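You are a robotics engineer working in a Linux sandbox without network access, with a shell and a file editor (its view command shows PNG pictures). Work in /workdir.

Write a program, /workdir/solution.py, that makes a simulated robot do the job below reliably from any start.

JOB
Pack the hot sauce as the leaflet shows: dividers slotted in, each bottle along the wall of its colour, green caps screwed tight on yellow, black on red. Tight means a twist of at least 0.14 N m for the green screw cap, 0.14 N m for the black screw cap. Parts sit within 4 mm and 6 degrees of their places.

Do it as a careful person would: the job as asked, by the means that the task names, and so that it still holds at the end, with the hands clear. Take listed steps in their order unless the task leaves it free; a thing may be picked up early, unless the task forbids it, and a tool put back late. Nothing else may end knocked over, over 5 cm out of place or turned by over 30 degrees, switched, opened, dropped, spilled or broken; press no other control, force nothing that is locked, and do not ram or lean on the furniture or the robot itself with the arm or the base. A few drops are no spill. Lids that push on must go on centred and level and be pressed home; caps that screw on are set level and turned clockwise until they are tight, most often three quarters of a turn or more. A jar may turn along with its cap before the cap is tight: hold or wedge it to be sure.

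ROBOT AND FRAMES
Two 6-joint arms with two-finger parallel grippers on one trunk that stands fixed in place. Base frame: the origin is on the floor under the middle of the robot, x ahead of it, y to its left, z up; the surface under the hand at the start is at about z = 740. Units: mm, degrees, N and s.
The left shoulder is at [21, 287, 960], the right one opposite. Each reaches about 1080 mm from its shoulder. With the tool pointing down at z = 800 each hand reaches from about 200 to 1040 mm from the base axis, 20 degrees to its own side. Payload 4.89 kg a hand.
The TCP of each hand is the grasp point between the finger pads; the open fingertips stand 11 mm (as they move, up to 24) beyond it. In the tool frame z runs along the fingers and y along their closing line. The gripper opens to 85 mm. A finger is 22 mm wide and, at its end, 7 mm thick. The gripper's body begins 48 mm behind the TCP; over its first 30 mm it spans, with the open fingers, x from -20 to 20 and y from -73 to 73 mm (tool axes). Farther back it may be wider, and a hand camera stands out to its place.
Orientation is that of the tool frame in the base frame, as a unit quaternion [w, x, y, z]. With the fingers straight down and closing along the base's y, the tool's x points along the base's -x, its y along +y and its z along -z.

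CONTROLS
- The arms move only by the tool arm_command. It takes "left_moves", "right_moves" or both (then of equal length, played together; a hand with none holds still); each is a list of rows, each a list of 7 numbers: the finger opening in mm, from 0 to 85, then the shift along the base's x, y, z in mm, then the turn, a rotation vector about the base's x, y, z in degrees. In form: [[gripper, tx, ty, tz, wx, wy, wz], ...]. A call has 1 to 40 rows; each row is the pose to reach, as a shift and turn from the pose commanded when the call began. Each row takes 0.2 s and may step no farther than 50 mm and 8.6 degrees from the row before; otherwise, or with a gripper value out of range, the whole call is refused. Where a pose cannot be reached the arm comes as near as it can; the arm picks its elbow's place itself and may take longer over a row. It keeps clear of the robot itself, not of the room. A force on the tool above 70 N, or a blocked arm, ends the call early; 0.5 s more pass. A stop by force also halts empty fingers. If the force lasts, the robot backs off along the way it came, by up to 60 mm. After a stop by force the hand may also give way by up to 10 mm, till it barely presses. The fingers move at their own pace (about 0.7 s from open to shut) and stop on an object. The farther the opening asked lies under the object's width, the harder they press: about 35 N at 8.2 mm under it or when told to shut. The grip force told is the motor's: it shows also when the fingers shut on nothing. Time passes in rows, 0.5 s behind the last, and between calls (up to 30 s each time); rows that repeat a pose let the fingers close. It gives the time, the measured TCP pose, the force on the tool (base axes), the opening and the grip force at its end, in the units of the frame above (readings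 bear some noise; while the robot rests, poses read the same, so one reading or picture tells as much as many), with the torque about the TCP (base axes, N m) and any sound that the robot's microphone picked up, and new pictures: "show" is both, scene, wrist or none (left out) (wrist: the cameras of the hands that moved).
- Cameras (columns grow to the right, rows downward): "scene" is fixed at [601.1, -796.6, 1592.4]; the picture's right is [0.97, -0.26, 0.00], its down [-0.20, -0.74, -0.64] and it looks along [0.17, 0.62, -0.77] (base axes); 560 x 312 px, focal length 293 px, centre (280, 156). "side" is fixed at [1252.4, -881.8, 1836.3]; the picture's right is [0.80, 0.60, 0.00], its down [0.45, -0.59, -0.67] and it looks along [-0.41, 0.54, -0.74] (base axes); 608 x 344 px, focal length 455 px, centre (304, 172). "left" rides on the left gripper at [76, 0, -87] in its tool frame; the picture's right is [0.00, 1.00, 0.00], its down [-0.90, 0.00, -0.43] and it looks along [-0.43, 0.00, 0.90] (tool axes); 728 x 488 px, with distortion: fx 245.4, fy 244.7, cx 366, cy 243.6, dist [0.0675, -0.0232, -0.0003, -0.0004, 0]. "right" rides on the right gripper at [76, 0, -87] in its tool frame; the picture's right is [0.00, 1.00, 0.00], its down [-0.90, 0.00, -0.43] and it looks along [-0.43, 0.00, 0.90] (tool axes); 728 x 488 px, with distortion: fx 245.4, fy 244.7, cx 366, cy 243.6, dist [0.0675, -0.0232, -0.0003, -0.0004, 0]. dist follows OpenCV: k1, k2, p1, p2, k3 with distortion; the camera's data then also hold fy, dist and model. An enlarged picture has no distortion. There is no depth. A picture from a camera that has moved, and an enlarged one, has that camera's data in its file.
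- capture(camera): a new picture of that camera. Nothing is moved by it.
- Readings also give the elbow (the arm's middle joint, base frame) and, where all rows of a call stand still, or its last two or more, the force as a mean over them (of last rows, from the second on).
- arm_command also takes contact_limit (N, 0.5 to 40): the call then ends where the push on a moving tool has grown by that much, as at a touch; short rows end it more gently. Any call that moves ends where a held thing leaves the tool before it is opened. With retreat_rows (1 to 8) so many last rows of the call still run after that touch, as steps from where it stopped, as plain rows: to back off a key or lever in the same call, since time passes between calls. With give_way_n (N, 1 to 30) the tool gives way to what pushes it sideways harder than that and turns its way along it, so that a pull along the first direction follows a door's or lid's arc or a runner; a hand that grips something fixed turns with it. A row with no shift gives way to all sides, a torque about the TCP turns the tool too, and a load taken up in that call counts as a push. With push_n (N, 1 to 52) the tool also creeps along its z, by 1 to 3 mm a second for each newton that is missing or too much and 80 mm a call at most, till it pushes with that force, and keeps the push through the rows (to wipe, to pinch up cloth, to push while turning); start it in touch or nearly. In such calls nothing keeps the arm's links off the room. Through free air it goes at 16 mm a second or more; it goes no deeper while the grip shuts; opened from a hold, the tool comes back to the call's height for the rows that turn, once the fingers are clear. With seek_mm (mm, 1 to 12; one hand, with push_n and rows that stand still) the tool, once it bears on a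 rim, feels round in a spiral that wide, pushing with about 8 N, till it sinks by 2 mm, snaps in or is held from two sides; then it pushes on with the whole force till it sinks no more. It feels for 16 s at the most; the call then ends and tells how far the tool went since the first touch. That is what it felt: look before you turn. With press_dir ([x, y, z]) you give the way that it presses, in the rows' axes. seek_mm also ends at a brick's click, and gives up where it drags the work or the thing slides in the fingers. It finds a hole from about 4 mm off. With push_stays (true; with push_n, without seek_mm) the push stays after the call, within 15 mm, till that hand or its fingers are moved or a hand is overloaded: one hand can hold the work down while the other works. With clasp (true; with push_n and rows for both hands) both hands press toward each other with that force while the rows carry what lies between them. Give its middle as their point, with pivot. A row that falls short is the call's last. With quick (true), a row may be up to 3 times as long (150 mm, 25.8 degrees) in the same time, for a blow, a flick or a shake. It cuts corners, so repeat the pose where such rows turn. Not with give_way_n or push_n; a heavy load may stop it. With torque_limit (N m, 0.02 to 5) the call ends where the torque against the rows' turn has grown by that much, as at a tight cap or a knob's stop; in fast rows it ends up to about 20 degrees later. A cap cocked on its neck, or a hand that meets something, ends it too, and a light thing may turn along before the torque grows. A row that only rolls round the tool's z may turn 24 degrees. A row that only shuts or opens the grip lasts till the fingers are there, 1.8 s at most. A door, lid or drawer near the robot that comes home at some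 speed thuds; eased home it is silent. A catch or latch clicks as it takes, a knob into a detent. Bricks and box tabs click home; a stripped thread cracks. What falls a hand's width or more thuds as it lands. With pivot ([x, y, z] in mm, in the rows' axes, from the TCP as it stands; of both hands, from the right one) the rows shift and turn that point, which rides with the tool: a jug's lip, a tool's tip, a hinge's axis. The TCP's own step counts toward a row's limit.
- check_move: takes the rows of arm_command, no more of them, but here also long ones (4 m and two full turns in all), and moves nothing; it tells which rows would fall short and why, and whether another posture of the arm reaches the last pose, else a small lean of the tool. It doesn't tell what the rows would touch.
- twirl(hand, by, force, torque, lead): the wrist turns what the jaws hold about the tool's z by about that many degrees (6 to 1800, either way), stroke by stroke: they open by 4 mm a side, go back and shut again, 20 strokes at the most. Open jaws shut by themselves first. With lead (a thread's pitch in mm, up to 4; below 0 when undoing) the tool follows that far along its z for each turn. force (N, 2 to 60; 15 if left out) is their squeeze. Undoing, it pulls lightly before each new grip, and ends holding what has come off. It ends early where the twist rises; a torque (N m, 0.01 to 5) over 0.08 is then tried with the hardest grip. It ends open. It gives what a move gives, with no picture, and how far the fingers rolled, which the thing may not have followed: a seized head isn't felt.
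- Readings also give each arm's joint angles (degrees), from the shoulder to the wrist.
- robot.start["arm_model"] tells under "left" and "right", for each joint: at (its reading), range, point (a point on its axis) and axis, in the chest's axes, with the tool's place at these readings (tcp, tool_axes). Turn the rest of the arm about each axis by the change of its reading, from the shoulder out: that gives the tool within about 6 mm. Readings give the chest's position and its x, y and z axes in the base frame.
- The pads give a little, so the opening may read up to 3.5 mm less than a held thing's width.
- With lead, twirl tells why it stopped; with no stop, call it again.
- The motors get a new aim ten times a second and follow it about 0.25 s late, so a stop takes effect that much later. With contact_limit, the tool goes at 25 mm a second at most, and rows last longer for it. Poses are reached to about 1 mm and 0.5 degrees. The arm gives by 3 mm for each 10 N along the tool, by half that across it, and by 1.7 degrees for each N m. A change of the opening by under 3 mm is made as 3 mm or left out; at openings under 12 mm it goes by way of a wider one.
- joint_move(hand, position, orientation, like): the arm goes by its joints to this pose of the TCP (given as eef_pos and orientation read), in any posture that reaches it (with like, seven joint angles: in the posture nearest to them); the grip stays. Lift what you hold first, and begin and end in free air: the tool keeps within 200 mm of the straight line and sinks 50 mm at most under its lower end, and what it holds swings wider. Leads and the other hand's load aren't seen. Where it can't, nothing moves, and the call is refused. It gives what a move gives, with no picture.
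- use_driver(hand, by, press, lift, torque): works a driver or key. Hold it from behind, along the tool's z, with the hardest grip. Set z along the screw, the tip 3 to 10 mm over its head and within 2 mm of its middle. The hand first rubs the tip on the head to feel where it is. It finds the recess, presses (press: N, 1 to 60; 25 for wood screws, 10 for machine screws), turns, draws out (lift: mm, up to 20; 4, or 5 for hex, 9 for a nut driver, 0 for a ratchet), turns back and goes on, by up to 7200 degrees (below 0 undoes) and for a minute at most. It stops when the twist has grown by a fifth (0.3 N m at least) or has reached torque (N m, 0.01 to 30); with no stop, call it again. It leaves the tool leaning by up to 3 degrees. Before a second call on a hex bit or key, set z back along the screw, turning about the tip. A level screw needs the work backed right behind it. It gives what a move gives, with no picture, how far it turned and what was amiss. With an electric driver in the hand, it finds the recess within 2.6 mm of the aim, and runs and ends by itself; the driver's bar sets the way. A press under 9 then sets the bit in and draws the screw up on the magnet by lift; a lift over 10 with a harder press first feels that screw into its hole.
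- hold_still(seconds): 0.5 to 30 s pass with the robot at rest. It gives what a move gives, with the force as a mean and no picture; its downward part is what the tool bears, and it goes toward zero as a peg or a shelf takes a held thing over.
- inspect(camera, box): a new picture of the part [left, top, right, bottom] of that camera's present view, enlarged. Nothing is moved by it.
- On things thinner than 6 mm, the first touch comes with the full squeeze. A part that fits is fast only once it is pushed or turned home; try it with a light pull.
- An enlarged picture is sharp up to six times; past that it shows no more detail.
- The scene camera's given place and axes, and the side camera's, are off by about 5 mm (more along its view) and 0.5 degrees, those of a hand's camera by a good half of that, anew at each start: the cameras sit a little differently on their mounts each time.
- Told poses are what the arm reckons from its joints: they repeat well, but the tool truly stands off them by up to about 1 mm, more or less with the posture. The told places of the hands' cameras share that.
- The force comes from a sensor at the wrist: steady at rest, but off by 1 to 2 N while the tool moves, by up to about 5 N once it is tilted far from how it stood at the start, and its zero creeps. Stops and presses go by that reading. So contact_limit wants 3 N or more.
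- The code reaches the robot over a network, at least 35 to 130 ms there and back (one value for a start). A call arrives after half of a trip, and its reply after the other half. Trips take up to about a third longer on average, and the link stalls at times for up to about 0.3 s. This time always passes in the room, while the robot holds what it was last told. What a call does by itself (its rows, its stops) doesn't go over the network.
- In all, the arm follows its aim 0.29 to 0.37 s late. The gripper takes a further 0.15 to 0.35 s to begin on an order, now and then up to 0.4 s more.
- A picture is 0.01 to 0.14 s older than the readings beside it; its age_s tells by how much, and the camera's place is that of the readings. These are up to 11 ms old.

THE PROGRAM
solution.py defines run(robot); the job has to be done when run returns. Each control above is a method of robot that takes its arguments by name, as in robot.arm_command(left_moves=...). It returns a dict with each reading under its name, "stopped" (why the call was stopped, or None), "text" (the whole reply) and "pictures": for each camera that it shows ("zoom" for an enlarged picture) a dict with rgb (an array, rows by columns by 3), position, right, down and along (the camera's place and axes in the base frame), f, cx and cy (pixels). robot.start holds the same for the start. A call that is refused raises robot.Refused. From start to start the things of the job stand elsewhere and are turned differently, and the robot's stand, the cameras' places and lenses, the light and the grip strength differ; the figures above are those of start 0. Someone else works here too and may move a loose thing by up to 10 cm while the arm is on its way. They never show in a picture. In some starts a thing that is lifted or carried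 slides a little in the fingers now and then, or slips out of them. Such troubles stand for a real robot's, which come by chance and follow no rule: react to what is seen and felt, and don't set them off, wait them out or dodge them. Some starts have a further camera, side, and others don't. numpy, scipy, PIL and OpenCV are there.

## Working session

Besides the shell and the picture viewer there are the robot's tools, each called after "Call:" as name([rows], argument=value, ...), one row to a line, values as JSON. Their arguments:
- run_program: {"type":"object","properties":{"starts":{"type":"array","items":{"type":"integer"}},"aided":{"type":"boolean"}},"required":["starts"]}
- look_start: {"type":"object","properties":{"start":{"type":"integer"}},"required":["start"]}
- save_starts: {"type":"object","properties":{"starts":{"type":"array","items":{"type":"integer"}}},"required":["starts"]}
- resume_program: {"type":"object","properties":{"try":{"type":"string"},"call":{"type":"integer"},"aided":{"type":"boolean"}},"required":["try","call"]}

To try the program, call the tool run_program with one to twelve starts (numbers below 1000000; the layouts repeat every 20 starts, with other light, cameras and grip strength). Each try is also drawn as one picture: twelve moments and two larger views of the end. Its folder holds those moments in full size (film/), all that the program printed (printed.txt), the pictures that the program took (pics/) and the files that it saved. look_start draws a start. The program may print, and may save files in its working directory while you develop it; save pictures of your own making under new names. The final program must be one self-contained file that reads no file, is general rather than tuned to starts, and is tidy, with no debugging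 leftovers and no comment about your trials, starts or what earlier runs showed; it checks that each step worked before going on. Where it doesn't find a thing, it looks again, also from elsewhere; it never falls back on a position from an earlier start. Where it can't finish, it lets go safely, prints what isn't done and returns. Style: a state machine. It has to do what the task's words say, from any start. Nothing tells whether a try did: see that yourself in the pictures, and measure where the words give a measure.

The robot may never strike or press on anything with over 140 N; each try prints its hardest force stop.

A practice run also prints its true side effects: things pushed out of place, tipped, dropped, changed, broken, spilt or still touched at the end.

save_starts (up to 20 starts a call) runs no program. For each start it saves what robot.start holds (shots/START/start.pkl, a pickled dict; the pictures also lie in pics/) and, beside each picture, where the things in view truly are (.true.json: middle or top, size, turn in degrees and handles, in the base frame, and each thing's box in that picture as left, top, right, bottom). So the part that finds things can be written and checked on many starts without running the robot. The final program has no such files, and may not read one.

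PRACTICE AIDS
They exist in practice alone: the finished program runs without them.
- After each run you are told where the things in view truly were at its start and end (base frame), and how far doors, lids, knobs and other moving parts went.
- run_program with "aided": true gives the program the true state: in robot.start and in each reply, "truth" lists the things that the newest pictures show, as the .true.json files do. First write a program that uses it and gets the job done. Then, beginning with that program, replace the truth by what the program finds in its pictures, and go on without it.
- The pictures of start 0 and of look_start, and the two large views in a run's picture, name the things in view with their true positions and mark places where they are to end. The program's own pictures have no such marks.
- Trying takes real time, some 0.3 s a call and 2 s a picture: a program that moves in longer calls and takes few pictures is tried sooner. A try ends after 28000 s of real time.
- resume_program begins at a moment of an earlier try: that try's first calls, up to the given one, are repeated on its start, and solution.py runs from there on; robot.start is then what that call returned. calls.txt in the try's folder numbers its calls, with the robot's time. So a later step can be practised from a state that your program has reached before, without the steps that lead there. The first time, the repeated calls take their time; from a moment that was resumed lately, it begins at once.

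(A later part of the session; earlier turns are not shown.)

```bash
cd /workdir && cat src/a_base.py src/d_move.py
```

```text
"""Packs the hot sauce: dividers into the carton, bottles into the cells, caps screwed tight.

Lengths are in mm, angles in degrees, forces in N, all in the robot's base frame.
"""
from contextlib import suppress
from functools import cache
from itertools import product
from operator import itemgetter

import cv2
import numpy as np
from scipy import ndimage
from scipy.spatial import ConvexHull
from scipy.spatial.distance import cdist
from scipy.spatial.transform import Rotation

HANDS = ("left", "right")
UP = np.array([0.0, 0.0, 1.0])
DOWN = np.diag([-1.0, 1.0, -1.0])
TABLE, MAT = 740.0, 3.0
FINGERTIP = 24.0

CARTON = np.array([166.0, 115.0, 68.0])
CARTON_FLOOR = 4.0
CELL = 51.0
RACK = np.array([178.0, 130.0, 18.0])
RACK_FLOOR = 4.0
DIVIDER_LENGTH = {"long": 158.0, "short": 107.0}
DIVIDER_HEIGHT, DIVIDER_THICKNESS = 64.0, 3.0
BOTTLE_HEIGHT, BOTTLE_RADIUS = 140.0, 22.5
CAP_HEIGHT, CAP_RADIUS, CAP_TRAVEL = 17.0, 15.0, 4.0
CAP_FOR = {"red": "black", "yellow": "green"}


def turn(vector):
    """The rotation matrix of a rotation vector."""
    return Rotation.from_rotvec(vector, degrees=True).as_matrix()


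def turn_vector(matrix):
    return Rotation.from_matrix(matrix).as_rotvec(degrees=True)


def yawed(angle):
    return turn(UP * angle)


def heading(vector):
    return np.degrees(np.arctan2(vector[1], vector[0]))


def wrap(angle, period=360.0):
    return (angle + period / 2) % period - period / 2


def unit(vector):
    return vector / max(np.linalg.norm(vector), 1e-9)


def angle_between(a, b):
    return np.degrees(np.arccos(np.clip(unit(a) @ unit(b), -1, 1)))


def at_height(point, z):
    return np.array([point[0], point[1], z], float)


def apart(a, b):
    """The distance of two points as seen from above."""
    return np.hypot(a[0] - b[0], a[1] - b[1])


def lattice(xs, ys, zs):
    return np.stack(np.meshgrid(xs, ys, zs, indexing="ij"), -1).reshape(-1, 3).astype(float)


def corners(size):
    return lattice(*[(-s / 2, s / 2) for s in size])


def rings(*radius_and_height, count=36):
    a = np.linspace(0, 2 * np.pi, count, endpoint=False)
    return np.vstack([np.c_[r * np.cos(a), r * np.sin(a), np.full(count, z)]
                      for r, z in radius_and_height])


# Convex shapes about each thing's middle.
CARTON_SHAPE = corners(CARTON)
BOTTLE_BODY = rings((22.5, -70), (22.5, 15), (19.5, 33), (13, 48), count=24)
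BOTTLE_SHAPE = np.vstack([BOTTLE_BODY, rings((11.5, 70), count=24)])
FOIL_SHAPE = rings((8.27, 70.0))
CAP_SHAPE = rings((14.85, -8.5), (14.7, 7.5), (13.8, 8.5))
DIVIDER_SHAPE = {size: corners((length, DIVIDER_THICKNESS, DIVIDER_HEIGHT))
                 for size, length in DIVIDER_LENGTH.items()}


class Pose:
    """A place and axes (the columns of a matrix)."""

    def __init__(self, place, axes=np.eye(3)):
        self.place, self.axes = np.array(place, float), np.array(axes, float)

    def __call__(self, points):
        return np.asarray(points, float) @ self.axes.T + self.place

    def __mul__(self, other):
        return Pose(self(other.place), self.axes @ other.axes)

    def inverse(self):
        return Pose(-self.place @ self.axes, self.axes.T)

    def local(self, points):
        return (np.asarray(points, float) - self.place) @ self.axes

    def moved(self, shift, rotation=(0, 0, 0)):
        return Pose(self.place + shift, turn(rotation) @ self.axes)

    def at(self, z):
        return Pose(at_height(self.place, z), self.axes)

    @property
    def yaw(self):
        return heading(self.axes[:, 0])

    @property
    def tilt(self):
        return angle_between(self.axes[:, 2], UP)


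AS_IT_IS, TURNED_OVER = Pose((0, 0, 0)), Pose((0, 0, 0), DOWN)


def lying(place, yaw):
    """The pose of a thing on its side, with its top toward this heading."""
    return Pose(place, yawed(yaw) @ turn((0, 90, 0)))


# ---------------------------------------------------------------- moving

class Trouble(Exception):
    """A step has not gone as it should."""


class Arm:
    """One arm with its gripper and its camera. aim is the pose last commanded."""

    def __init__(self, robot, name):
        self.robot, self.name, self.reading = robot, name, robot.start
        self.side = 1 if name == "left" else -1
        self.base = np.array([60.0, 420.0 * self.side, 960.0])
        self.aim, self.grip, self.loaded = self.pose, min(float(self.read("opening")), 85.0), False
        self.camera = Camera()
        self.finder = self.look()
        self.mounting = self.pose.inverse() * self.finder.told

    def read(self, key):
        return np.array(self.reading[f"{self.name}_{key}"], float)

    @property
    def pose(self):
        return Pose(self.read("eef_pos"), Rotation.from_quat(np.roll(self.read("orientation"), -1)).as_matrix())

    def wrist(self, place, along):
        """The wrist's middle, the direction of the link that leads to it, and the elbow's axis."""
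        middle = place - 242 * along
        offset = np.degrees(np.arcsin(min(134 / apart(middle, self.base), 1)))
        axis = yawed(heading(middle - self.base) + self.side * offset)[:, 1]
        return middle, unit(np.cross(along, axis)), axis

    def roll(self, tool):
        """The angle of the last joint, counterclockwise as seen from behind the tool."""
        link = self.wrist(tool.place, tool.axes[:, 2])[1]
        return heading(-link @ tool.axes)

    def rolled(self, place, along, roll):
        link = self.wrist(place, along)[1]
        x = turn(-along * roll) @ -link
        return Pose(place, np.c_[x, np.cross(along, x), along])

    def margin(self, tool):
        """How far a pose lies within the arm's reach."""
        middle, link, axis = self.wrist(tool.place, tool.axes[:, 2])
        if abs(axis @ tool.axes[:, 2]) > 0.93:
            return -1.0
        span = np.linalg.norm(np.cross(middle - 100 * link - self.base, axis))
        return min(812 - span, span - 170, tool.place[0] - 290, middle[0] - 230)

    def within_reach(self, tool):
        roll, inward = self.roll(tool), unit(at_height(self.base - tool.place, 0))
        for back in range(0, 600, 5):
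            nearer = self.rolled(tool.place + back * inward, tool.axes[:, 2], roll)
            if self.margin(nearer) >= 0:
                return nearer
        return tool

    def line(self, start, goal, step):
        """Evenly spaced poses that lead to the goal without winding the last joint past its end."""
        first, last = self.roll(start), self.roll(goal)
        a, b = start.axes[:, 2], goal.axes[:, 2]
        swing = unit(np.cross(a, b)) * angle_between(a, b)
        count = max(int(np.ceil(np.linalg.norm(goal.place - start.place) / step)), 1)
        while True:
            poses = [self.rolled(start.place + (goal.place - start.place) * t, turn(swing * t) @ a,
                                 first + (last - first) * t) for t in np.linspace(0, 1, count + 1)]
            widest = max(np.linalg.norm(turn_vector(q.axes @ p.axes.T)) for p, q in zip(poses, poses[1:]))
            if widest < 8 and abs(last - first) < 90 * count:
                return poses[1:]
            count = max(int(count * widest / 7.5), count + 1)

    def send(self, rows, **options):
        """Plays rows of shift and turn; tells whether the limit that was asked for ended them."""
        moves = [[float(value) for value in (self.grip, *row)] for row in rows]
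        self.reading = self.robot.arm_command(**{f"{self.name}_moves": moves}, **options)
        stopped, short = self.reading["stopped"], "out of reach" in self.reading["text"]
        self.aim = self.pose if stopped or short else self.aim.moved(rows[-1][:3], rows[-1][3:])
        if self.loaded and (self.read("opening") < 1 or "left the tool" in (stopped or "")):
            self.loaded = False
            raise Trouble("the part slipped out of the fingers")
        if short or (stopped and "asked" not in stopped):
            raise Trouble(f"the {self.name} arm was held up")
        return bool(stopped)

    def rows_to(self, poses):
        return [[*(pose.place - self.aim.place), *turn_vector(pose.axes @ self.aim.axes.T)] for pose in poses]

    def move(self, *goals, step=None, **options):
        """Goes through the goals in straight lines; tells whether a touch ended the move."""
        poses = [self.aim]
        for goal in goals:
            poses += self.line(poses[-1], goal, step or (25 if self.loaded else 40))
        poses = poses[1:] + poses[-1:]
        for k in range(0, len(poses), 20):
            if self.send(self.rows_to(poses[k:k + 20]), **options):
                return True
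        if np.linalg.norm(self.pose.place - self.aim.place) > 1.6:
            self.aim = self.pose
        return False

    def press(self, goal):
        """Aims at a pose that contact keeps the tool from reaching."""
        self.send(self.rows_to(self.line(self.aim, goal, 4) + [goal]))

    def rise(self, by):
        self.move(self.within_reach(self.aim.moved(UP * by)))

    def feel_down(self, goal, force):
        return self.move(goal, step=4, contact_limit=force)

    def set_grip(self, opening):
        if opening != self.grip:
            self.grip, self.loaded = opening, False
            self.send([np.zeros(6)])

    def look(self, points=None):
        """A picture of the camera; with points, an enlarged one of the part that shows them."""
        if points is None:
            picture = self.robot.capture(camera=self.name)["pictures"][self.name]
        else:
            self.finder.told = self.pose * self.mounting
            pixels, size = self.finder.pixels(points), self.finder.size
            low = np.clip(pixels.min(0) - 6, 0, size - 30)
            high = np.clip(pixels.max(0) + 6, low + 30, size)
            box = [int(value) for value in (*low, *high)]
            picture = self.robot.inspect(camera=self.name, box=box)["pictures"]["zoom"]
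        return View(picture, self.camera, self.grip or float(self.read("opening")) + 10)


def skin(size):
    """Points on the faces of a box."""
    points = lattice(*[np.linspace(-s / 2, s / 2, int(s / 6) + 2) for s in size])
    return points[(np.abs(points) > np.divide(size, 2) - 0.01).any(1)]


def bottle_radius(z):
    return np.interp(z, (15, 33, 48), (BOTTLE_RADIUS, 19.5, 12))


CARTON_SKIN = np.array([p for p in skin(CARTON) if (np.abs(p[:2]) > CARTON[:2] / 2 - 0.01).any()])
RACK_SKIN = skin(RACK)
BOTTLE_SKIN = rings(*[(bottle_radius(z), z) for z in range(-70, 71, 7)], count=18)


class Thing:
    """A divider, bottle or cap; its sort is its size or its colour."""

    def __init__(self, kind, sort, pose, examined=False):
        self.kind, self.sort, self.pose, self.examined, self.pushes = kind, sort, pose, examined, []
        self.shape = {"bottle": BOTTLE_SHAPE, "cap": CAP_SHAPE}.get(kind, DIVIDER_SHAPE.get(sort))
        self.size = np.ptp(self.shape, axis=0)
        self.skin = {"bottle": BOTTLE_SKIN, "cap": CAP_SHAPE}.get(kind, skin(self.size))

    def __str__(self):
        return f"{self.sort} {self.kind}"

    @property
    def hull(self):
        return self.pose(self.shape)

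    @property
    def upright(self):
        return self.pose.tilt < 8

    def gap(self, points, pose=None):
        """How far the nearest of the points lies outside the thing; below zero if it lies inside."""
        local, radius = (pose or self.pose).local(points), self.size[1] / 2
        beyond = np.abs(local) - self.size / 2 + (radius, radius, 0)
        across, along = np.hypot(*np.maximum(beyond[:, :2], 0).T), beyond[:, 2]
        across -= bottle_radius(local[:, 2]) if self.kind == "bottle" else radius
        return (np.hypot(np.maximum(across, 0), np.maximum(along, 0)) + np.minimum(np.maximum(across, along), 0)).min()


def above(tool, lift):
    """The tool's pose raised as steeply as can be without a shift along the closing line."""
    return tool.moved(lift * unit(UP - tool.axes[2, 1] * tool.axes[:, 1]))


class Clearance:
    """How near the hand, its wrist and what it holds come to the table and to obstacles."""

    def __init__(self, arm, obstacles, opening, load=None, hold=None):
        self.arm, self.obstacles, self.load, self.hold = arm, obstacles, load, hold
        half, tip = opening / 2, np.interp(opening, (60, 72), (FINGERTIP, 18.5))
        # Each box of the hand: x from, x to, half width, z from, z to.
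        boxes = np.array([(-11, 11, half + 8, 0, tip), (-13, 13, half + 20, -20, 0),
                          (-20, 20, min(73, half + 42), -48, -20), (-20, 20, 73, -78, -48),
                          (-42, 42, 42, -240, -78), (42, 100, 45, -112, -72)])
        self.middles = np.c_[boxes[:, :2].mean(1), np.zeros(len(boxes)), boxes[:, 3:].mean(1)]
        self.halves = np.c_[np.ptp(boxes[:, :2], axis=1) / 2, boxes[:, 2], np.ptp(boxes[:, 3:], axis=1) / 2]
        self.tips, self.body = np.split(np.vstack([m + corners(2 * h) for m, h in zip(self.middles, self.halves)]), [8])

    def __call__(self, tool):
        middle, link, axis = self.arm.wrist(tool.place, tool.axes[:, 2])
        joints = np.array([middle, middle - 100 * link, middle - 100 * link + self.arm.side * 134 * axis])
        gaps = [tool(self.body)[:, 2].min() - TABLE, joints[:, 2].min() - 62 - TABLE]
        gaps.append(cdist(joints, self.obstacles).min() - 62)
        near = self.obstacles[cdist([tool.place], self.obstacles)[0] < 260]
        if len(near):
            beyond = np.abs(tool.local(near)[:, None] - self.middles) - self.halves
            gaps.append(np.linalg.norm(np.maximum(beyond, 0), axis=2).min())
        if self.load:
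            held = tool * self.hold
            gaps.append(held(self.load.shape)[:, 2].min() - TABLE)
            if len(near):
                gaps.append(self.load.gap(near, held))
        return min(gaps)

    def route(self, start, goal):
        """The shortest way up, across or round, and down that keeps clear of everything."""
        arm = self.arm
        ends = [(end.place, self(end) - 1) for end in (start, goal)]
        lowest, least_margin = max(start.place[2], goal.place[2]), min(arm.margin(start) - 1, 0)
        bends = [goal] + [end.moved(radius * yawed(angle)[:, 0]) for end in (start, goal)
                          for radius in (70, 150) for angle in range(0, 360, 30)]
        options = sorted(product(range(0, 300, 15), bends), key=lambda option: 2 * option[0] + sum(
            apart(option[1].place, end.place) for end in (start, goal)))

        def fits(pose, gap):
            needed = min(gap, *[least + apart(pose.place, place) / 4 for place, least in ends])
            return arm.margin(pose) >= least_margin and self(pose) >= needed

        @cache
        def raised(pose, rise):
            return arm.within_reach(pose.at(lowest + rise))

        @cache
        def clear(a, b, gap):
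            return all(fits(pose, gap) for pose in [b] + arm.line(a, b, 15))

        for gap, (rise, bend) in product((15, 8) if self.load else (30, 15, 8), options):
            way = [start, raised(start, rise), raised(bend, rise), raised(goal, rise), goal]
            if all(clear(way[k], way[k + 1], gap) for k in (0, 3, 2, 1)):
                return [pose for last, pose in zip(way, way[1:])
                        if not np.allclose(pose(np.eye(3)), last(np.eye(3)), atol=1e-3)] or [goal]
        raise Trouble("there is no clear way for the hand")

    def effort(self, tool, lift):
        """How awkward it is to come down to this pose from above; infinite if it cannot be done."""
        tilt = angle_between(tool.axes[:, 2], -UP)
        if tilt > 62 or tool(self.tips)[:, 2].min() < TABLE - 4.5:
            return np.inf
        margin = min(self.arm.margin(tool), self.arm.margin(above(tool, lift)))
        roll = abs(self.arm.roll(tool))
        if margin < 0 or roll > 165 or (gap := min(self(tool), self(above(tool, lift / 2)))) < 3:
            return np.inf
        return (4 * max(15 - gap, 0) + 0.3 * max(30 - margin, 0) + tilt + 100 * abs(tool.axes[2, 1])
                + roll / 30 + apart(tool.place, self.arm.base) / 50)
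```

```bash
cd /workdir && cat src/c_find.py; cat dev_tail.py x_drop.py; cat sd.py sm.py
```

```text
# ---------------------------------------------------------------- finding things

class Chart:
    """Several views laid over each other on level grids, as if seen from above."""

    def __init__(self, views, centre=(680, 0), half=(450, 750), step=2.5, hiders=()):
        self.views, self.step = views, step
        self.free = [view.beside(hiders) for view in views]
        self.xs, self.ys = (np.arange(c - h, c + h, step) for c, h in zip(centre, half))

    def points(self, z):
        return lattice(self.xs, self.ys, [z]).reshape(len(self.xs), len(self.ys), 3)

    def layer(self, z, *features):
        """The mean over the views of each feature of the colours at this height."""
        points = self.points(z)
        total, count = np.zeros((len(features), *points.shape[:2]), np.float32), 0
        for view, free in zip(self.views, self.free):
            rays = view.rays(points)
            pixels = view.to_pixels(rays)
            rgb = view.sample(view.rgb, pixels)
            seen = view.shows(rays) & (view.sample(free, pixels) > 0.5)
            total += [feature(rgb) * seen for feature in features]
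            count = count + seen
        self.count = count
        return total / np.maximum(count, min(2, len(self.views))).astype(np.float32)

    def colour(self, z, *colours):
        return self.layer(z, *[lambda rgb, c=c: has_colour(rgb, c) for c in colours])

    def mean(self, image, inside, extent):
        """Averages round each cell over the offsets (x, y) for which inside holds."""
        span = np.arange(-int(extent / self.step), int(extent / self.step) + 1) * self.step
        kernel = np.float32(inside(*np.meshgrid(span, span, indexing="ij")))
        return cv2.filter2D(np.float32(image), -1, kernel / kernel.sum())

    def disc(self, image, radius, inner=-1):
        return self.mean(image, lambda x, y: (np.hypot(x, y) <= radius) & (np.hypot(x, y) > inner), radius)

    def bar(self, image, yaw, length, width, along=0.0, across=0.0):
        c, s = np.cos(np.radians(yaw)), np.sin(np.radians(yaw))

        def inside(x, y):
            edge = np.maximum(np.abs(c * x + s * y - along) - length / 2,
                              np.abs(c * y - s * x - across) - width / 2)
            return np.clip(0.5 - edge / self.step, 0, 1)

        return self.mean(image, inside, np.hypot(abs(along) + length / 2, abs(across) + width / 2) + 3)

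    def peaks(self, score, least, spacing):
        """The best cells, as (score, place, index), no two nearer than spacing."""
        score, grid, found = score.copy(), self.points(0), []
        while score.max() > least and len(found) < 16:
            index = np.unravel_index(score.argmax(), score.shape)
            found.append((score[index], grid[index], index))
            score[np.linalg.norm(grid - grid[index], axis=-1) < spacing] = -np.inf
        return found


def learn_tint(camera, views):
    """Takes the table's grey, which is the commonest colour in sight, as the camera's white."""
    table = lattice(np.arange(480, 900, 8), np.arange(-620, 620, 8), [TABLE])
    rgb = np.vstack([view.sample(view.raw, view.pixels(table)[None])[0][view.shows(view.rays(table))]
                     for view in views]) + 1.0
    hues = np.log(rgb[:, [0, 2]] / rgb[:, [1]])
    alike = cdist(hues[::len(hues) // 300], hues) < 0.04
    camera.tint = np.median(rgb[alike[alike.sum(1).argmax()]], 0)


def find_board(views):
    """The leaflet's leaning board as a cloud of points, from features that views share."""
    sift, features = cv2.SIFT_create(1200), []
    for view in views:
        keys, marks = sift.detectAndCompute(cv2.cvtColor(view.raw, cv2.COLOR_RGB2GRAY), None)
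        if len(keys) < 10:
            continue
        pixels = np.array([key.pt for key in keys])
        rays = (pixels - view.centre) / view.focal
        for _ in range(10):
            rays += 0.8 * (pixels - view.to_pixels(rays)) / view.focal
        seen = view.shows(rays)
        rays = np.c_[rays, np.ones(len(rays))] @ view.eye.axes.T
        features.append((view.eye.place, (rays / np.linalg.norm(rays, axis=1)[:, None])[seen], marks[seen]))
    cloud = []
    for k, (eye_a, rays_a, marks_a) in enumerate(features):
        for eye_b, rays_b, marks_b in features[:k]:
            for pair in cv2.BFMatcher().knnMatch(marks_a, marks_b, 2):
                if len(pair) == 2 and pair[0].distance < 0.8 * pair[1].distance:
                    a, b = rays_a[pair[0].queryIdx], rays_b[pair[0].trainIdx]
                    depth, miss = np.linalg.lstsq(np.c_[a, -b], eye_b - eye_a, rcond=None)[:2]
                    if a @ b < 0.97 and miss[0] < 16 and depth.min() > 100:
                        cloud.append(eye_a + a * depth[0])
    cloud = np.array([p for p in cloud if TABLE + 10 < p[2] < TABLE + 400]).reshape(-1, 3)
    board, chance = cloud[:0], np.random.default_rng(0)
    for _ in range(500 if len(cloud) > 3 else 0):
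        a, b, c = cloud[chance.choice(len(cloud), 3, replace=False)]
        normal = unit(np.cross(b - a, c - a))
        near = cloud[np.abs((cloud - a) @ normal) < 4]
        if 0.1 < abs(normal[2]) < 0.8 and len(near) > len(board):
            board = near
    if len(board) < 40:
        return None
    normal = np.linalg.svd(board - board.mean(0), full_matrices=False)[2][2]
    level = unit(np.cross(UP, normal * np.sign(normal[2])))
    slope = np.cross(normal * np.sign(normal[2]), level)
    frame = Pose(board.mean(0), np.c_[level, slope, np.cross(level, slope)])
    low, high = np.percentile(frame.local(board), (1.5, 98.5), axis=0)
    foot = (TABLE - frame.place[2]) / slope[2]
    return frame(lattice(np.arange(low[0] - 40, high[0] + 40, 4), np.arange(foot - 3, high[1] + 45, 4), [0]))


def find_carton(views):
    """The carton's rough pose; its y axis points to the red wall."""
    chart = Chart(views, step=4.0)
    red, yellow, tan = chart.colour(TABLE + CARTON[2], "red", "yellow", "tan")
    coloured, best = red + yellow + tan, (0.25, None)
    length, width = CARTON[:2]
    for yaw in range(0, 360, 5):
        walls = np.minimum(chart.bar(red, yaw, length, 6, 0, width / 2 - 4),
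                           chart.bar(yellow, yaw, length, 6, 0, 4 - width / 2))
        ends = np.minimum(*[chart.bar(tan, yaw, 6, width - 20, k * (length / 2 - 4)) for k in (-1, 1)])
        beyond = sum(chart.bar(coloured, yaw, length, 6, 0, k * (width / 2 + 8)) for k in (-1, 1))
        score = 0.7 * walls + 0.3 * ends - 0.1 * beyond
        for value, place, _ in chart.peaks(score, best[0], np.inf):
            best = (value, Pose(at_height(place, TABLE + MAT + CARTON[2] / 2), yawed(yaw)))
    return best[1]


def find_table(chart):
    """The outline of the table's top: the grey patches that reach in front of the robot."""
    patches, _ = ndimage.label(chart.disc(chart.colour(TABLE, "table")[0], 20) > 0.85)
    ahead = patches[:, np.abs(chart.ys) < 450]
    return cv2.convexHull(np.float32(chart.points(0)[np.isin(patches, ahead[ahead > 0])][:, :2]))


def find_racks(chart):
    """Poses of rack-sized tan oblongs, best first."""
    tan = chart.colour(TABLE + RACK[2], "tan")[0]
    length, width = RACK[:2] - 6
    scores = np.array([2 * chart.bar(tan, yaw, length, width) - 1.4 * chart.bar(tan, yaw, length + 24, width + 24)
                       for yaw in range(0, 180, 5)])
    return [Pose(at_height(place, TABLE + RACK[2] / 2), yawed(5 * scores[:, index[0], index[1]].argmax()))
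            for _, place, index in chart.peaks(scores.max(0), 0.55, 150)]


def find_standing_bottles(chart, colour):
    """Poses of bottles of this colour that stand on the table, best first."""
    foot, shoulder, neck, above = (chart.colour(TABLE + z, colour)[0] for z in (8, 95, 131, 175))
    score = (chart.disc(foot, 22) + chart.disc(shoulder, 21) + chart.disc(neck, 11)) / 3
    score += 0.15 - 0.2 * chart.disc(neck, 24, 16) - 0.2 * chart.disc(above, 12)
    return [Pose(at_height(place, TABLE + BOTTLE_HEIGHT / 2)) for _, place, _ in chart.peaks(score, 0.6, 45)]


def find_lying_bottles(chart, colour, hiders):
    """Poses of bottles of this colour that lie on the table or on the rack, best first.

    Along such a bottle follow each other: no glass, the foot, the label, the shoulder and the neck.
    """
    found = []
    for z in TABLE + BOTTLE_RADIUS + np.array([0, RACK[2]]):
        glass, label = chart.colour(z, colour, "cream")
        scores = np.array([np.min([chart.bar(glass, yaw, 18, 30, -55), chart.bar(glass, yaw, 34, 26, 26),
                                   1.3 * chart.bar(label, yaw, 26, 30, -17)], 0)
                           + (chart.bar(glass, yaw, 20, 12, 56) - chart.bar(glass, yaw, 20, 12, -86)) / 3
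                           for yaw in range(0, 360, 10)])
        for _, place, index in chart.peaks(scores.max(0), 0.55, 45):
            start = lying(at_height(place, z), 10 * scores[:, index[0], index[1]].argmax())
            for guess in (start, start * Pose(-UP * 28, DOWN)):
                pose, share = fit(chart.views, BOTTLE_BODY, guess, WARM, (10, 10, 3, 3, 3, 10), (14, 8, 4, 2), hiders)
                if share > 0.55:
                    found.append((share, pose.at(max(pose.place[2], TABLE + BOTTLE_RADIUS))))
    return [pose for _, pose in sorted(found, key=itemgetter(0), reverse=True)]


def find_spots(chart, colour, table):
    """Cap-sized spots of this colour within the table's outline, as (strength, place)."""
    z = TABLE + 10
    if colour == "green":
        spot, grey = chart.colour(z, "green", "grey")
    else:
        shade, grey = chart.layer(z, lambda rgb: np.log(rgb.max(-1) + 0.03), lambda rgb: has_colour(rgb, "grey"))
        shade[chart.count < 2] = shade.min()
        brush = cv2.getStructuringElement(cv2.MORPH_ELLIPSE, (int(24 / chart.step) * 2 + 1,) * 2)
        spot = np.tanh(cv2.morphologyEx(shade, cv2.MORPH_BLACKHAT, brush) / 0.5) * grey * (chart.count >= 2)
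    score = (chart.disc(spot, 17) - chart.disc(spot, 34, 24)) * (chart.disc(grey, 45, 25) > 0.3)
    inside = np.zeros(score.shape, np.uint8)
    cv2.fillConvexPoly(inside, np.int32((table[:, 0] - (chart.xs[0], chart.ys[0]))[:, ::-1] / chart.step), 1)
    return [(value, at_height(place, z)) for value, place, _ in chart.peaks(score * inside, 0.12, 30)]


def sweep(views, shape, poses, reach, step, hiders=()):
    """Shifts each pose over a level grid; gives the one whose outline lies best on edges, and how well."""
    span = np.arange(-reach, reach + step / 2, step)
    shifts = lattice(span, span, [0])
    total, count = np.zeros((2, len(poses), len(shifts)))
    for view in views:
        scale = view.eye.local(poses[0].place)[2] / view.focal[0]
        level = np.log(view.rgb + 0.04) @ np.float32((0.5, 0, 0.5))
        level = cv2.GaussianBlur(level, (0, 0), max(0.4 * step / abs(scale), 0.3))
        free = view.beside(hiders)
        for k, pose in enumerate(poses):
            own, along = silhouette(view, shape, pose)
            normal = view.pixels(pose(own + along)) - view.pixels(pose(own))
            normal = normal[:, ::-1] * (1, -1) / (np.linalg.norm(normal, axis=1, keepdims=True) + 1e-9)
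            normal *= max(0.7 * step / abs(scale), 1)
            rays = view.rays(pose(own) + shifts[:, None])
            pixels = view.to_pixels(rays)
            seen = view.shows(rays) * view.sample(free, pixels)
            contrast = np.abs(view.sample(level, pixels + normal) - view.sample(level, pixels - normal))
            total[k] += (contrast / (contrast + 0.12) * seen).mean(1)
            count[k] += seen.mean(1)
    score = total / np.maximum(count, min(len(views), 1.5))
    k, n = np.unravel_index(score.argmax(), score.shape)
    return poses[k].moved(shifts[n]), score[k, n]


def cap_postures(place, step):
    """The ways in which a cap can rest on the table or on the mat."""
    return [pose for ground in (TABLE, TABLE + MAT) for pose in [Pose(at_height(place, ground + CAP_HEIGHT / 2))] + [
        lying(at_height(place, ground + CAP_RADIUS), yaw) for yaw in range(0, 180, step)]]


def find_caps(chart, colour, table, hiders, carton):
    """Places of what has the colour and the outline of a cap, best first.

    Less is asked near the carton, as a cap shows only faintly on the dark mat there.
    """
    found = []
    for strength, place in find_spots(chart, colour, table):
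        views = [view for view in chart.views if view.shows(view.rays(place))]
        pose, score = sweep(views, CAP_SHAPE, cap_postures(place, 30), 8, 2, hiders)
        rank = strength + score + 0.25 * (apart(place, carton.place) < 260)
        if score > 0.5 and rank > 1.05:
            found.append((rank, pose.place))
    return [place for _, place in sorted(found, key=itemgetter(0), reverse=True)]


def find_cap(views, postures, reach, hiders=()):
    """The exact pose of a cap that rests about as in one of the postures; None if there is none."""
    pose, score = sweep(views, CAP_SHAPE, postures, reach, 2, hiders)
    turns = [pose.moved(0, UP * angle) for angle in (0, -4, 4, -8, 8)]
    return sweep(views, CAP_SHAPE, turns, 2.1, 0.7, hiders)[0] if score > 0.55 else None


def hollowness(views, pose):
    """How much darker than its rim the middle of a cap's +z end is; middling if no view faces it."""
    steps, weights = [0.35], [1e-3]
    for view in views:
        facing = unit(view.eye.place - pose.place) @ pose.axes[:, 2]
        (inner, seen), (rim, _) = (view.colours(pose(rings((radius, CAP_HEIGHT / 2)))) for radius in (9.5, 13.2))
        if facing > 0.2 and seen.mean() > 0.5:
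            steps.append(np.median(np.log((rim.sum(1) + 0.02) / (inner.sum(1) + 0.02))[seen]))
            weights.append(facing ** 2)
    return np.average(steps, weights=weights)


def closed_end_first(views, pose):
    """The cap's pose, turned over if need be so that its +z end is the closed one."""
    return min(pose, pose * TURNED_OVER, key=lambda option: hollowness(views, option))


def find_mouth(views, expected, radius, hiders=()):
    """The standing bottle whose foil-sealed mouth is nearest to where one is expected."""
    chart = Chart(views, expected.place, (radius + 14, radius + 14), 1.0, hiders)
    warm = chart.layer(expected.place[2] + BOTTLE_HEIGHT / 2, lambda rgb: np.tanh(3 * rgb @ WARM))[0]
    lip = np.min([chart.bar(warm, yaw, 3, 8, 10) for yaw in range(0, 360, 60)], 0)
    score = 0.5 * (lip + chart.disc(warm, 11, 8.5)) - chart.disc(warm, 7)
    for _, place, _ in sorted(chart.peaks(score, 0.15, 15), key=lambda peak: apart(peak[1], expected.place)):
        start = Pose(at_height(place, expected.place[2]))
        pose, share = fit(views, FOIL_SHAPE, start, COOL, (4, 4, 1, 0, 0, 0), (2.5, 1.2), hiders)
        if share > 0.75:
            return pose
    return None


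def paleness(rgb):
    """Highest on bright cut card, and zero on grey."""
    return (rgb @ PALE) * (rgb[..., 0] > 1.12 * rgb[..., 2]) * (rgb[..., 1] > 0.6 * rgb[..., 0])


def top_edge(size):
    return DIVIDER_SHAPE[size][1::2]


def find_standing_dividers(views, centre, hiders=()):
    """Dividers that stand in the rack, as (size, pose), by their pale top edges."""
    chart, top = Chart(views, centre, (130, 130), 1.5, hiders), TABLE + RACK_FLOOR + DIVIDER_HEIGHT
    pale = chart.layer(top, paleness)[0]
    scores = []
    for yaw in range(0, 180, 2):
        ridge = chart.bar(pale, yaw, 24, 2) - np.maximum(*[chart.bar(pale, yaw, 24, 2, 0, k) for k in (-4.5, 4.5)])
        scores.append(chart.bar(np.clip(ridge, 0, 0.5), yaw, 95, 1.5))
    scores = np.array(scores)
    found = []
    for _, place, index in chart.peaks(scores.max(0), 0.12, 25):
        line = Pose(at_height(place, top), yawed(2 * scores[:, index[0], index[1]].argmax()))
        if any(abs(pose.local(line.place)[1]) < 18 and apart(pose.place, line.place) < 100 for _, pose in found):
            continue
        span = np.arange(-150.0, 151)
        level = []
        for view in views:
            rgb, seen = view.colours(line(lattice(span, (-4.5, 0, 4.5), [0]).reshape(-1, 3, 3)))
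            level.append(np.where(seen, paleness(rgb), np.nan))
        level = np.ma.masked_invalid(level).mean(0).filled(0)
        ridge = level[:, 1] - np.maximum(level[:, 0], level[:, 2])
        ridge = np.clip(ridge / max(np.median(ridge[110:190]), 0.05), 0, 1) - 0.45
        sums = {size: np.convolve(ridge, np.ones(int(length)), "same") for size, length in DIVIDER_LENGTH.items()}
        size = max(sums, key=lambda name: sums[name].max())
        start = line * Pose([span[sums[size].argmax()], 0, -DIVIDER_HEIGHT / 2])
        pose, share = fit(views, top_edge(size), start, PALE, (3, 3, 3, 0, 0, 2), (2.5, 1.5), hiders)
        if share > 0.6 and abs(pose.place[2] - start.place[2]) < 3:
            found.append((size, pose))
    return found


def find_card(chart):
    """Places where a patch of pale card shows, best first."""
    cards = [chart.colour(TABLE + z, "card")[0] for z in (3, 20, 45)]
    score = np.max([chart.disc(card, 24) - 2 * chart.disc(card, 150, 110) for card in cards], 0)
    return [at_height(place, TABLE + 25) for _, place, _ in chart.peaks(score, 0.25, 130)]


def find_fallen_divider(views, size, place, hiders):
    """The pose of a divider in any posture near a place; None if there is none.

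    Trial poses start where the views agree on card. The best are varied again and again, a little less each time.
    """
    half, count, chance = DIVIDER_SHAPE[size].max(0), 1500, np.random.default_rng(0)
    face = lattice(np.linspace(-1, 1, 8), [0], np.linspace(-1, 1, 5))
    border = face[np.abs(face).max(1) == 1]
    points = np.vstack([face * (half - 3), border * (half + 4)])
    weights = np.r_[np.full(len(face), 0.6 / len(face)), np.full(len(border), -0.4 / len(border))]
    cards = [np.float32(2.0 * has_colour(view.rgb, "card") - 1) * view.beside(hiders) for view in views]

    def cardness(points):
        rays = [view.rays(points) for view in views]
        return np.mean([view.sample(card, view.to_pixels(ray)) * view.shows(ray)
                        for view, card, ray in zip(views, cards, rays)], 0)

    places = at_height(place, TABLE) + chance.uniform((-120, -120, 0), (120, 120, 80), (20 * count, 3))
    places = places[np.argsort(-cardness(places[:, None])[:, 0])[:count // 5]].repeat(5, 0)
    turns = Rotation.from_euler("ZYX", chance.normal((0, 0, 90), (180, 20, 55), (count, 3)), degrees=True)
    for spread in np.geomspace(12, 0.4, 24):
        places += chance.normal(0, spread, (count, 3))
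        turns = Rotation.from_rotvec(chance.normal(0, spread, (count, 3)), degrees=True) * turns
        trials = places[:, None] + points @ turns.inv().as_matrix()
        score = cardness(trials) @ weights + np.minimum(trials[:, :len(face), 2].min(1) - TABLE, 0) / 20
        best = np.argsort(-score)[:count // 15].repeat(15)
        places, turns = places[best], turns[best]
    pose = Pose(places[0], turns[0].as_matrix())
    pose, _ = fit(views, DIVIDER_SHAPE[size], pose, PALE, (3, 3, 3, 3, 3, 3), (4, 2, 1), hiders)
    belief, pose = max(((slot_contrast(views, size, option) + 0.2 * option.axes[2, 2], option)
                        for option in (pose, pose * TURNED_OVER)), key=itemgetter(0))
    return pose if score.max() > 0.4 and belief > 0.15 else None


def slot_contrast(views, size, pose):
    """How much a divider at this pose would differ, where its slots are, from the card beside them."""
    slots = lattice((-CELL / 2, CELL / 2), [0], range(4, 26, 3)) if size == "long" else lattice([0], [0], range(-25, -3, 3))
    contrast = []
    for view in views:
        rgb, seen = view.colours(pose(slots[:, None] + lattice((-8, -1, 0, 1, 8), [0], [0])))
        level = paleness(rgb)
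        contrast += list((level[:, ::4].min(1) - level[:, 1:4].min(1))[seen.all(1)])
    return np.mean(contrast or [0])


# ---- DEV ONLY
import time as _t, traceback as _tb
np.set_printoptions(suppress=True, precision=1, linewidth=200)
_LOG=open('log.txt','w')
def L(*a): print(*a,file=_LOG,flush=True)
class Proxy:
    def __init__(s,r): s.r=r; s.start=r.start; s.Refused=r.Refused; s.truth=r.start.get('truth') or []; s.n=0; s.pics=0; s.t=0
    def __getattr__(s,k):
        f=getattr(s.r,k)
        def g(**kw):
            s.n+=1; r=f(**kw); s.t=r.get('time_s',s.t)
            if r.get('pictures'):
                s.pics+=1
                if r.get('truth') is not None: s.truth=r['truth']
            if 'heard' in r['text']: L('   heard',[l for l in r['text'].split('\n') if 'heard' in l])
            return r
        return g
def TN(name,p):
    T=[t for t in PX.truth if name in t['name']]
    return min(T,key=lambda t:np.linalg.norm(np.array(t['centre'])-p)) if T else None
def ERR(name,pose):
    t=TN(name,pose.place)
    return '' if t is None else f"err {pose.place-t['centre']} yaw {wrap(pose.yaw-t['yaw'],180):.1f} ttilt {t['tilt']}"
def hook(cls,name,after,before=None):
    f=getattr(cls,name) if not isinstance(cls,dict) else cls[name]
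    def g(*a,**k):
        if before: before(*a,**k)
        r=f(*a,**k)
        if after: after(r,*a,**k)
        return r
    g.__name__=name
    if isinstance(cls,dict): cls[name]=g
    else: setattr(cls,name,g)
LAST={}
hook(globals(),'fit',lambda r,*a,**k:LAST.update(q=round(float(r[1]),2)))
def _st(n):
    hook(Job,n,None,lambda j:LAST.update(state=n) or L(f'[{PX.n} t{PX.t:.0f} p{PX.pics} cpu{_t.process_time():.0f}] {n}',j.problem if n=='recover' else ''))
for n in 'get_bearings survey find_dividers look_into_carton find_fallen_dividers choose approach examine take push hand_over set_down insert check_seat set_on screw tighten recover give_up finish'.split(): _st(n)
def _things(r,j,*a):
    L('   carton',j.carton.place,round(j.carton.yaw,1),'things',[f'{t} {t.pose.place.round()} {t.pose.tilt:.0f}' for t in j.things])
hook(Job,'find_dividers',_things)
hook(Job,'find_fallen_dividers',lambda r,j:L('   fallen',[(str(t),t.pose.place.round(),round(t.pose.tilt),ERR('divider',t.pose)) for t in j.things if t.examined]))
hook(Job,'push',lambda r,j:L('   pushed',j.transfer.thing.pushes[-1],'to',j.transfer.thing.pose.place))
def _plan(r,j):
    t=j.transfer
    if r.__name__=='approach': L('   plan',t.thing,t.thing.pose.place,t.arm.name,'lean %.0f'%angle_between(t.pick.axes[:,2],-UP),'roll %.0f'%t.arm.roll(t.pick),'->',t.errand.__name__,t.seat.local.place if t.seat else (t.goal.place,round(t.goal.tilt)))
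hook(Job,'choose',_plan)
hook(Job,'measure',lambda r,j,arm,th:L('   measure',th,LAST['q'],None if r is None else (r.place-th.pose.place,ERR(th.kind,r))))
hook(Job,'examine',lambda r,j:L('   examined',j.transfer.thing.pose.place,round(j.transfer.thing.pose.tilt),ERR(j.transfer.thing.kind,j.transfer.thing.pose)))
hook(Job,'look_at_carton',lambda r,j,*a:L('   carton',LAST['q'],ERR('carton',j.carton)))
hook(Job,'look_in_hand',lambda r,j:L('   inhand',LAST['q'],j.transfer.hold.place-j.transfer.grip.hold.place,ERR(j.transfer.thing.kind,j.transfer.arm.pose*j.transfer.hold)))
hook(Arm,'feel_down',lambda r,a,g,f:L('   feel',r,'at',a.pose.place,'above goal %.1f'%(a.pose.place[2]-g.place[2])))
hook(Job,'twist',lambda r,j,*a,**k:L('   twist',a,k,'-> %.0f'%(LAST['roll']-j.transfer.arm.roll(j.transfer.arm.pose)),r,'z %.1f'%j.transfer.arm.pose.place[2],'F',j.transfer.arm.read('force'),'Tz %.3f'%j.transfer.arm.read('torque')[2]),lambda j,*a,**k:LAST.update(roll=j.transfer.arm.roll(j.transfer.arm.pose)))
hook(Arm,'set_grip',lambda r,a,o:L('   held %.1f %.0f'%(a.read('opening'),a.read('grasp_force')),a.read('force')) if o==0 else None)
hook(Arm,'press',lambda r,a,g:L('   press F',a.read('force'),'at',a.pose.place,'Tz %.3f'%a.read('torque')[2]))
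def evaluate():
    T=PX.r.capture(camera='scene').get('truth')
    if not T: return
    c=[t for t in T if 'carton' in t['name']][0]; C=Pose(c['centre'],yawed(c['yaw'])); o=[]; bad=0
    for s in leaflet():
        K=[t for t in T if s.sort in t['name'] and s.kind in t['name']]
        if not K: o.append('?'); continue
        t=min(K,key=lambda t:np.linalg.norm(C.local(t['centre'])-s.local.place)); e=C.local(t['centre'])-s.local.place
        o.append('%.1f,%.1f,%.1f'%tuple(e)+(' t%d'%t['tilt'] if t['tilt'] else '')); bad+=np.linalg.norm(e)>3.5
    L('EVAL bad',bad,'|'.join(o))
hook(Job,'in_sight',lambda r,j,a,t:L('   in sight',t,r))
import pickle as _pk
META={}; JOB=None
def _look(v,arm,*a):
    META[PX.n]=dict(hand=arm.name,opening=v.opening,tool=(arm.pose.place,arm.pose.axes),mount=arm.camera.mount.copy(),truth=PX.truth,state=LAST.get('state'),
        carton=None if JOB is None or JOB.carton is None else (JOB.carton.place,JOB.carton.axes))
    L('   pic',PX.n,arm.name,arm.pose.place.round()) if LAST.get('state') not in('get_bearings','survey') else None
hook(Arm,'look',_look)
def run(robot):
    global PX,JOB
    PX=Proxy(robot); JOB=j=Job(PX)
    try: j.run()
    except Exception: L(_tb.format_exc()); print('CRASH',_tb.format_exc()[-600:])
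    evaluate()
    _pk.dump((META,{a.name:(a.camera.mount,a.camera.tint) for a in j.arms}),open('meta.pkl','wb'))
    L(f'end calls {PX.n} t {PX.t} pics {PX.pics}')

# ---- DEV: lets go of parts in mid-carry, to practise the recovery
RNG=None; DROPPED={}
_send=Arm.send
def send(self,rows,**o):
    global RNG
    j=JOB; t=j.transfer
    if self.loaded and t.seat and t.thing.kind in KINDS and not o and LAST['state'] in('insert','set_on') and DROPPED.get(sum(s.filled for s in j.seats)) is None and len(rows)>3:
        RNG=RNG or np.random.default_rng(int(j.arms[0].finder.raw.astype(int).sum())+SEED)
        P=[self.aim.place+np.array(r[:3]) for r in rows]
        ok=[k for k,p in enumerate(P) if k>1 and (np.abs(j.carton.local(p))[:2]>CARTON[:2]/2+abs(OFF)).any()==(OFF>0)]
        DROPPED[sum(s.filled for s in j.seats)]=1
        if ok:
            k=RNG.choice(ok); w=t.grip.width+8
            mv=[[0.0 if i<k-2 else w,*map(float,r)] for i,r in enumerate(rows[:k+2])]
            self.reading=self.robot.arm_command(**{f'{self.name}_moves':mv}); self.aim=self.pose; self.grip=w; self.loaded=False
            self.robot.hold_still(seconds=1); j.troubles=0
            T=self.robot.capture(camera='scene').get('truth') or []
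            T=[x for x in T if t.thing.kind in x['name'] and t.thing.sort in x['name'] and not any(apart(x['centre'],q.pose.place)<8 for q in j.things+j.packed() if q.kind==t.thing.kind)]
            L('DROP',t.thing,'at',P[k].round(),'->',[(x['centre'],x['tilt']) for x in T])
            raise Trouble('dev drop')
    return _send(self,rows,**o)
Arm.send=send
_choose=Job.choose
def choose(j):
    s=[s for s in j.seats if not s.filled]
    if s and ['divider','bottle','cap'].index(s[0].kind)>max(['divider','bottle','cap'].index(k) for k in KINDS): return j.finish
    if j.troubles>4: return j.give_up
    return _choose(j)
Job.choose=choose
_print=print
def print(*a,**k): _print(*a,**k) if k or 'CRASH' in str(a[0]) else L('PRINT',*a)
import sys,glob,re
for d in sorted([d for a in sys.argv[1:] for d in glob.glob(f'runs/{a}*')]):
    Ls=open(d+'/log.txt').read().split('\n'); o=[]
    for l in Ls:
        if l.startswith('DROP'): o.append('\n  '+re.sub(r'\.0|\.','',l[5:]).replace(' bottle','').replace(' cap','').replace(' divider',''))
        elif '] recover' in l and 'dev drop' not in l: o.append(f"#{l.split()[0][1:]}:"+l.split('recover')[1].strip()[-34:]+';')
        elif l.startswith('   plan') and not re.search('-> (insert|set_on)',l): o.append(l.split('-> ')[1].split()[0]+'/'+l.split('lean ')[1].split()[0])
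        elif 'Traceback' in l: o.append('CRASH')
        elif l.startswith('PRINT Not done'): o.append('\n  left %d'%(l.split('(')[0].count(',')+1))
    print(d[5:],' '.join(o))
import sys,glob,re,numpy as np
for d in sorted([d for a in sys.argv[1:] for d in glob.glob(f'runs/{a}*')],key=lambda d:(d[5:8],int(d.split('start')[1].split('_')[0]))):
    try: Ls=open(d+'/log.txt').read().split('\n')
    except FileNotFoundError: print(d,'no log'); continue
    out=[];plan=''
    for i,l in enumerate(Ls):
        if l.startswith('   plan'): plan=' '.join(l.split()[1:3])
        if '] recover' in l: out.append(f"#{l.split()[0][1:]} {plan}: {l.split('recover')[1].strip()[:60]}")
        if 'Traceback' in l: out.append('CRASH')
    tw=[re.search(r'-> (-?\d+) (\w+)',l).groups() for l in Ls if l.startswith('   twist') and ', 5)' in l]
    nf=sum(l.startswith('   feel') for l in Ls)
    print(d[5:],Ls[-2][4:],'feels',nf,'tight',' '.join(a+('' if b=='True' else '!') for a,b in tw)); 
    out=[l[:330] for l in Ls if l.startswith('EVAL') and (len(sys.argv)>2 and sys.argv[-1]=='v' or 'bad 0' not in l)]+out
    for o in out[:7]: print('     ',o)
```

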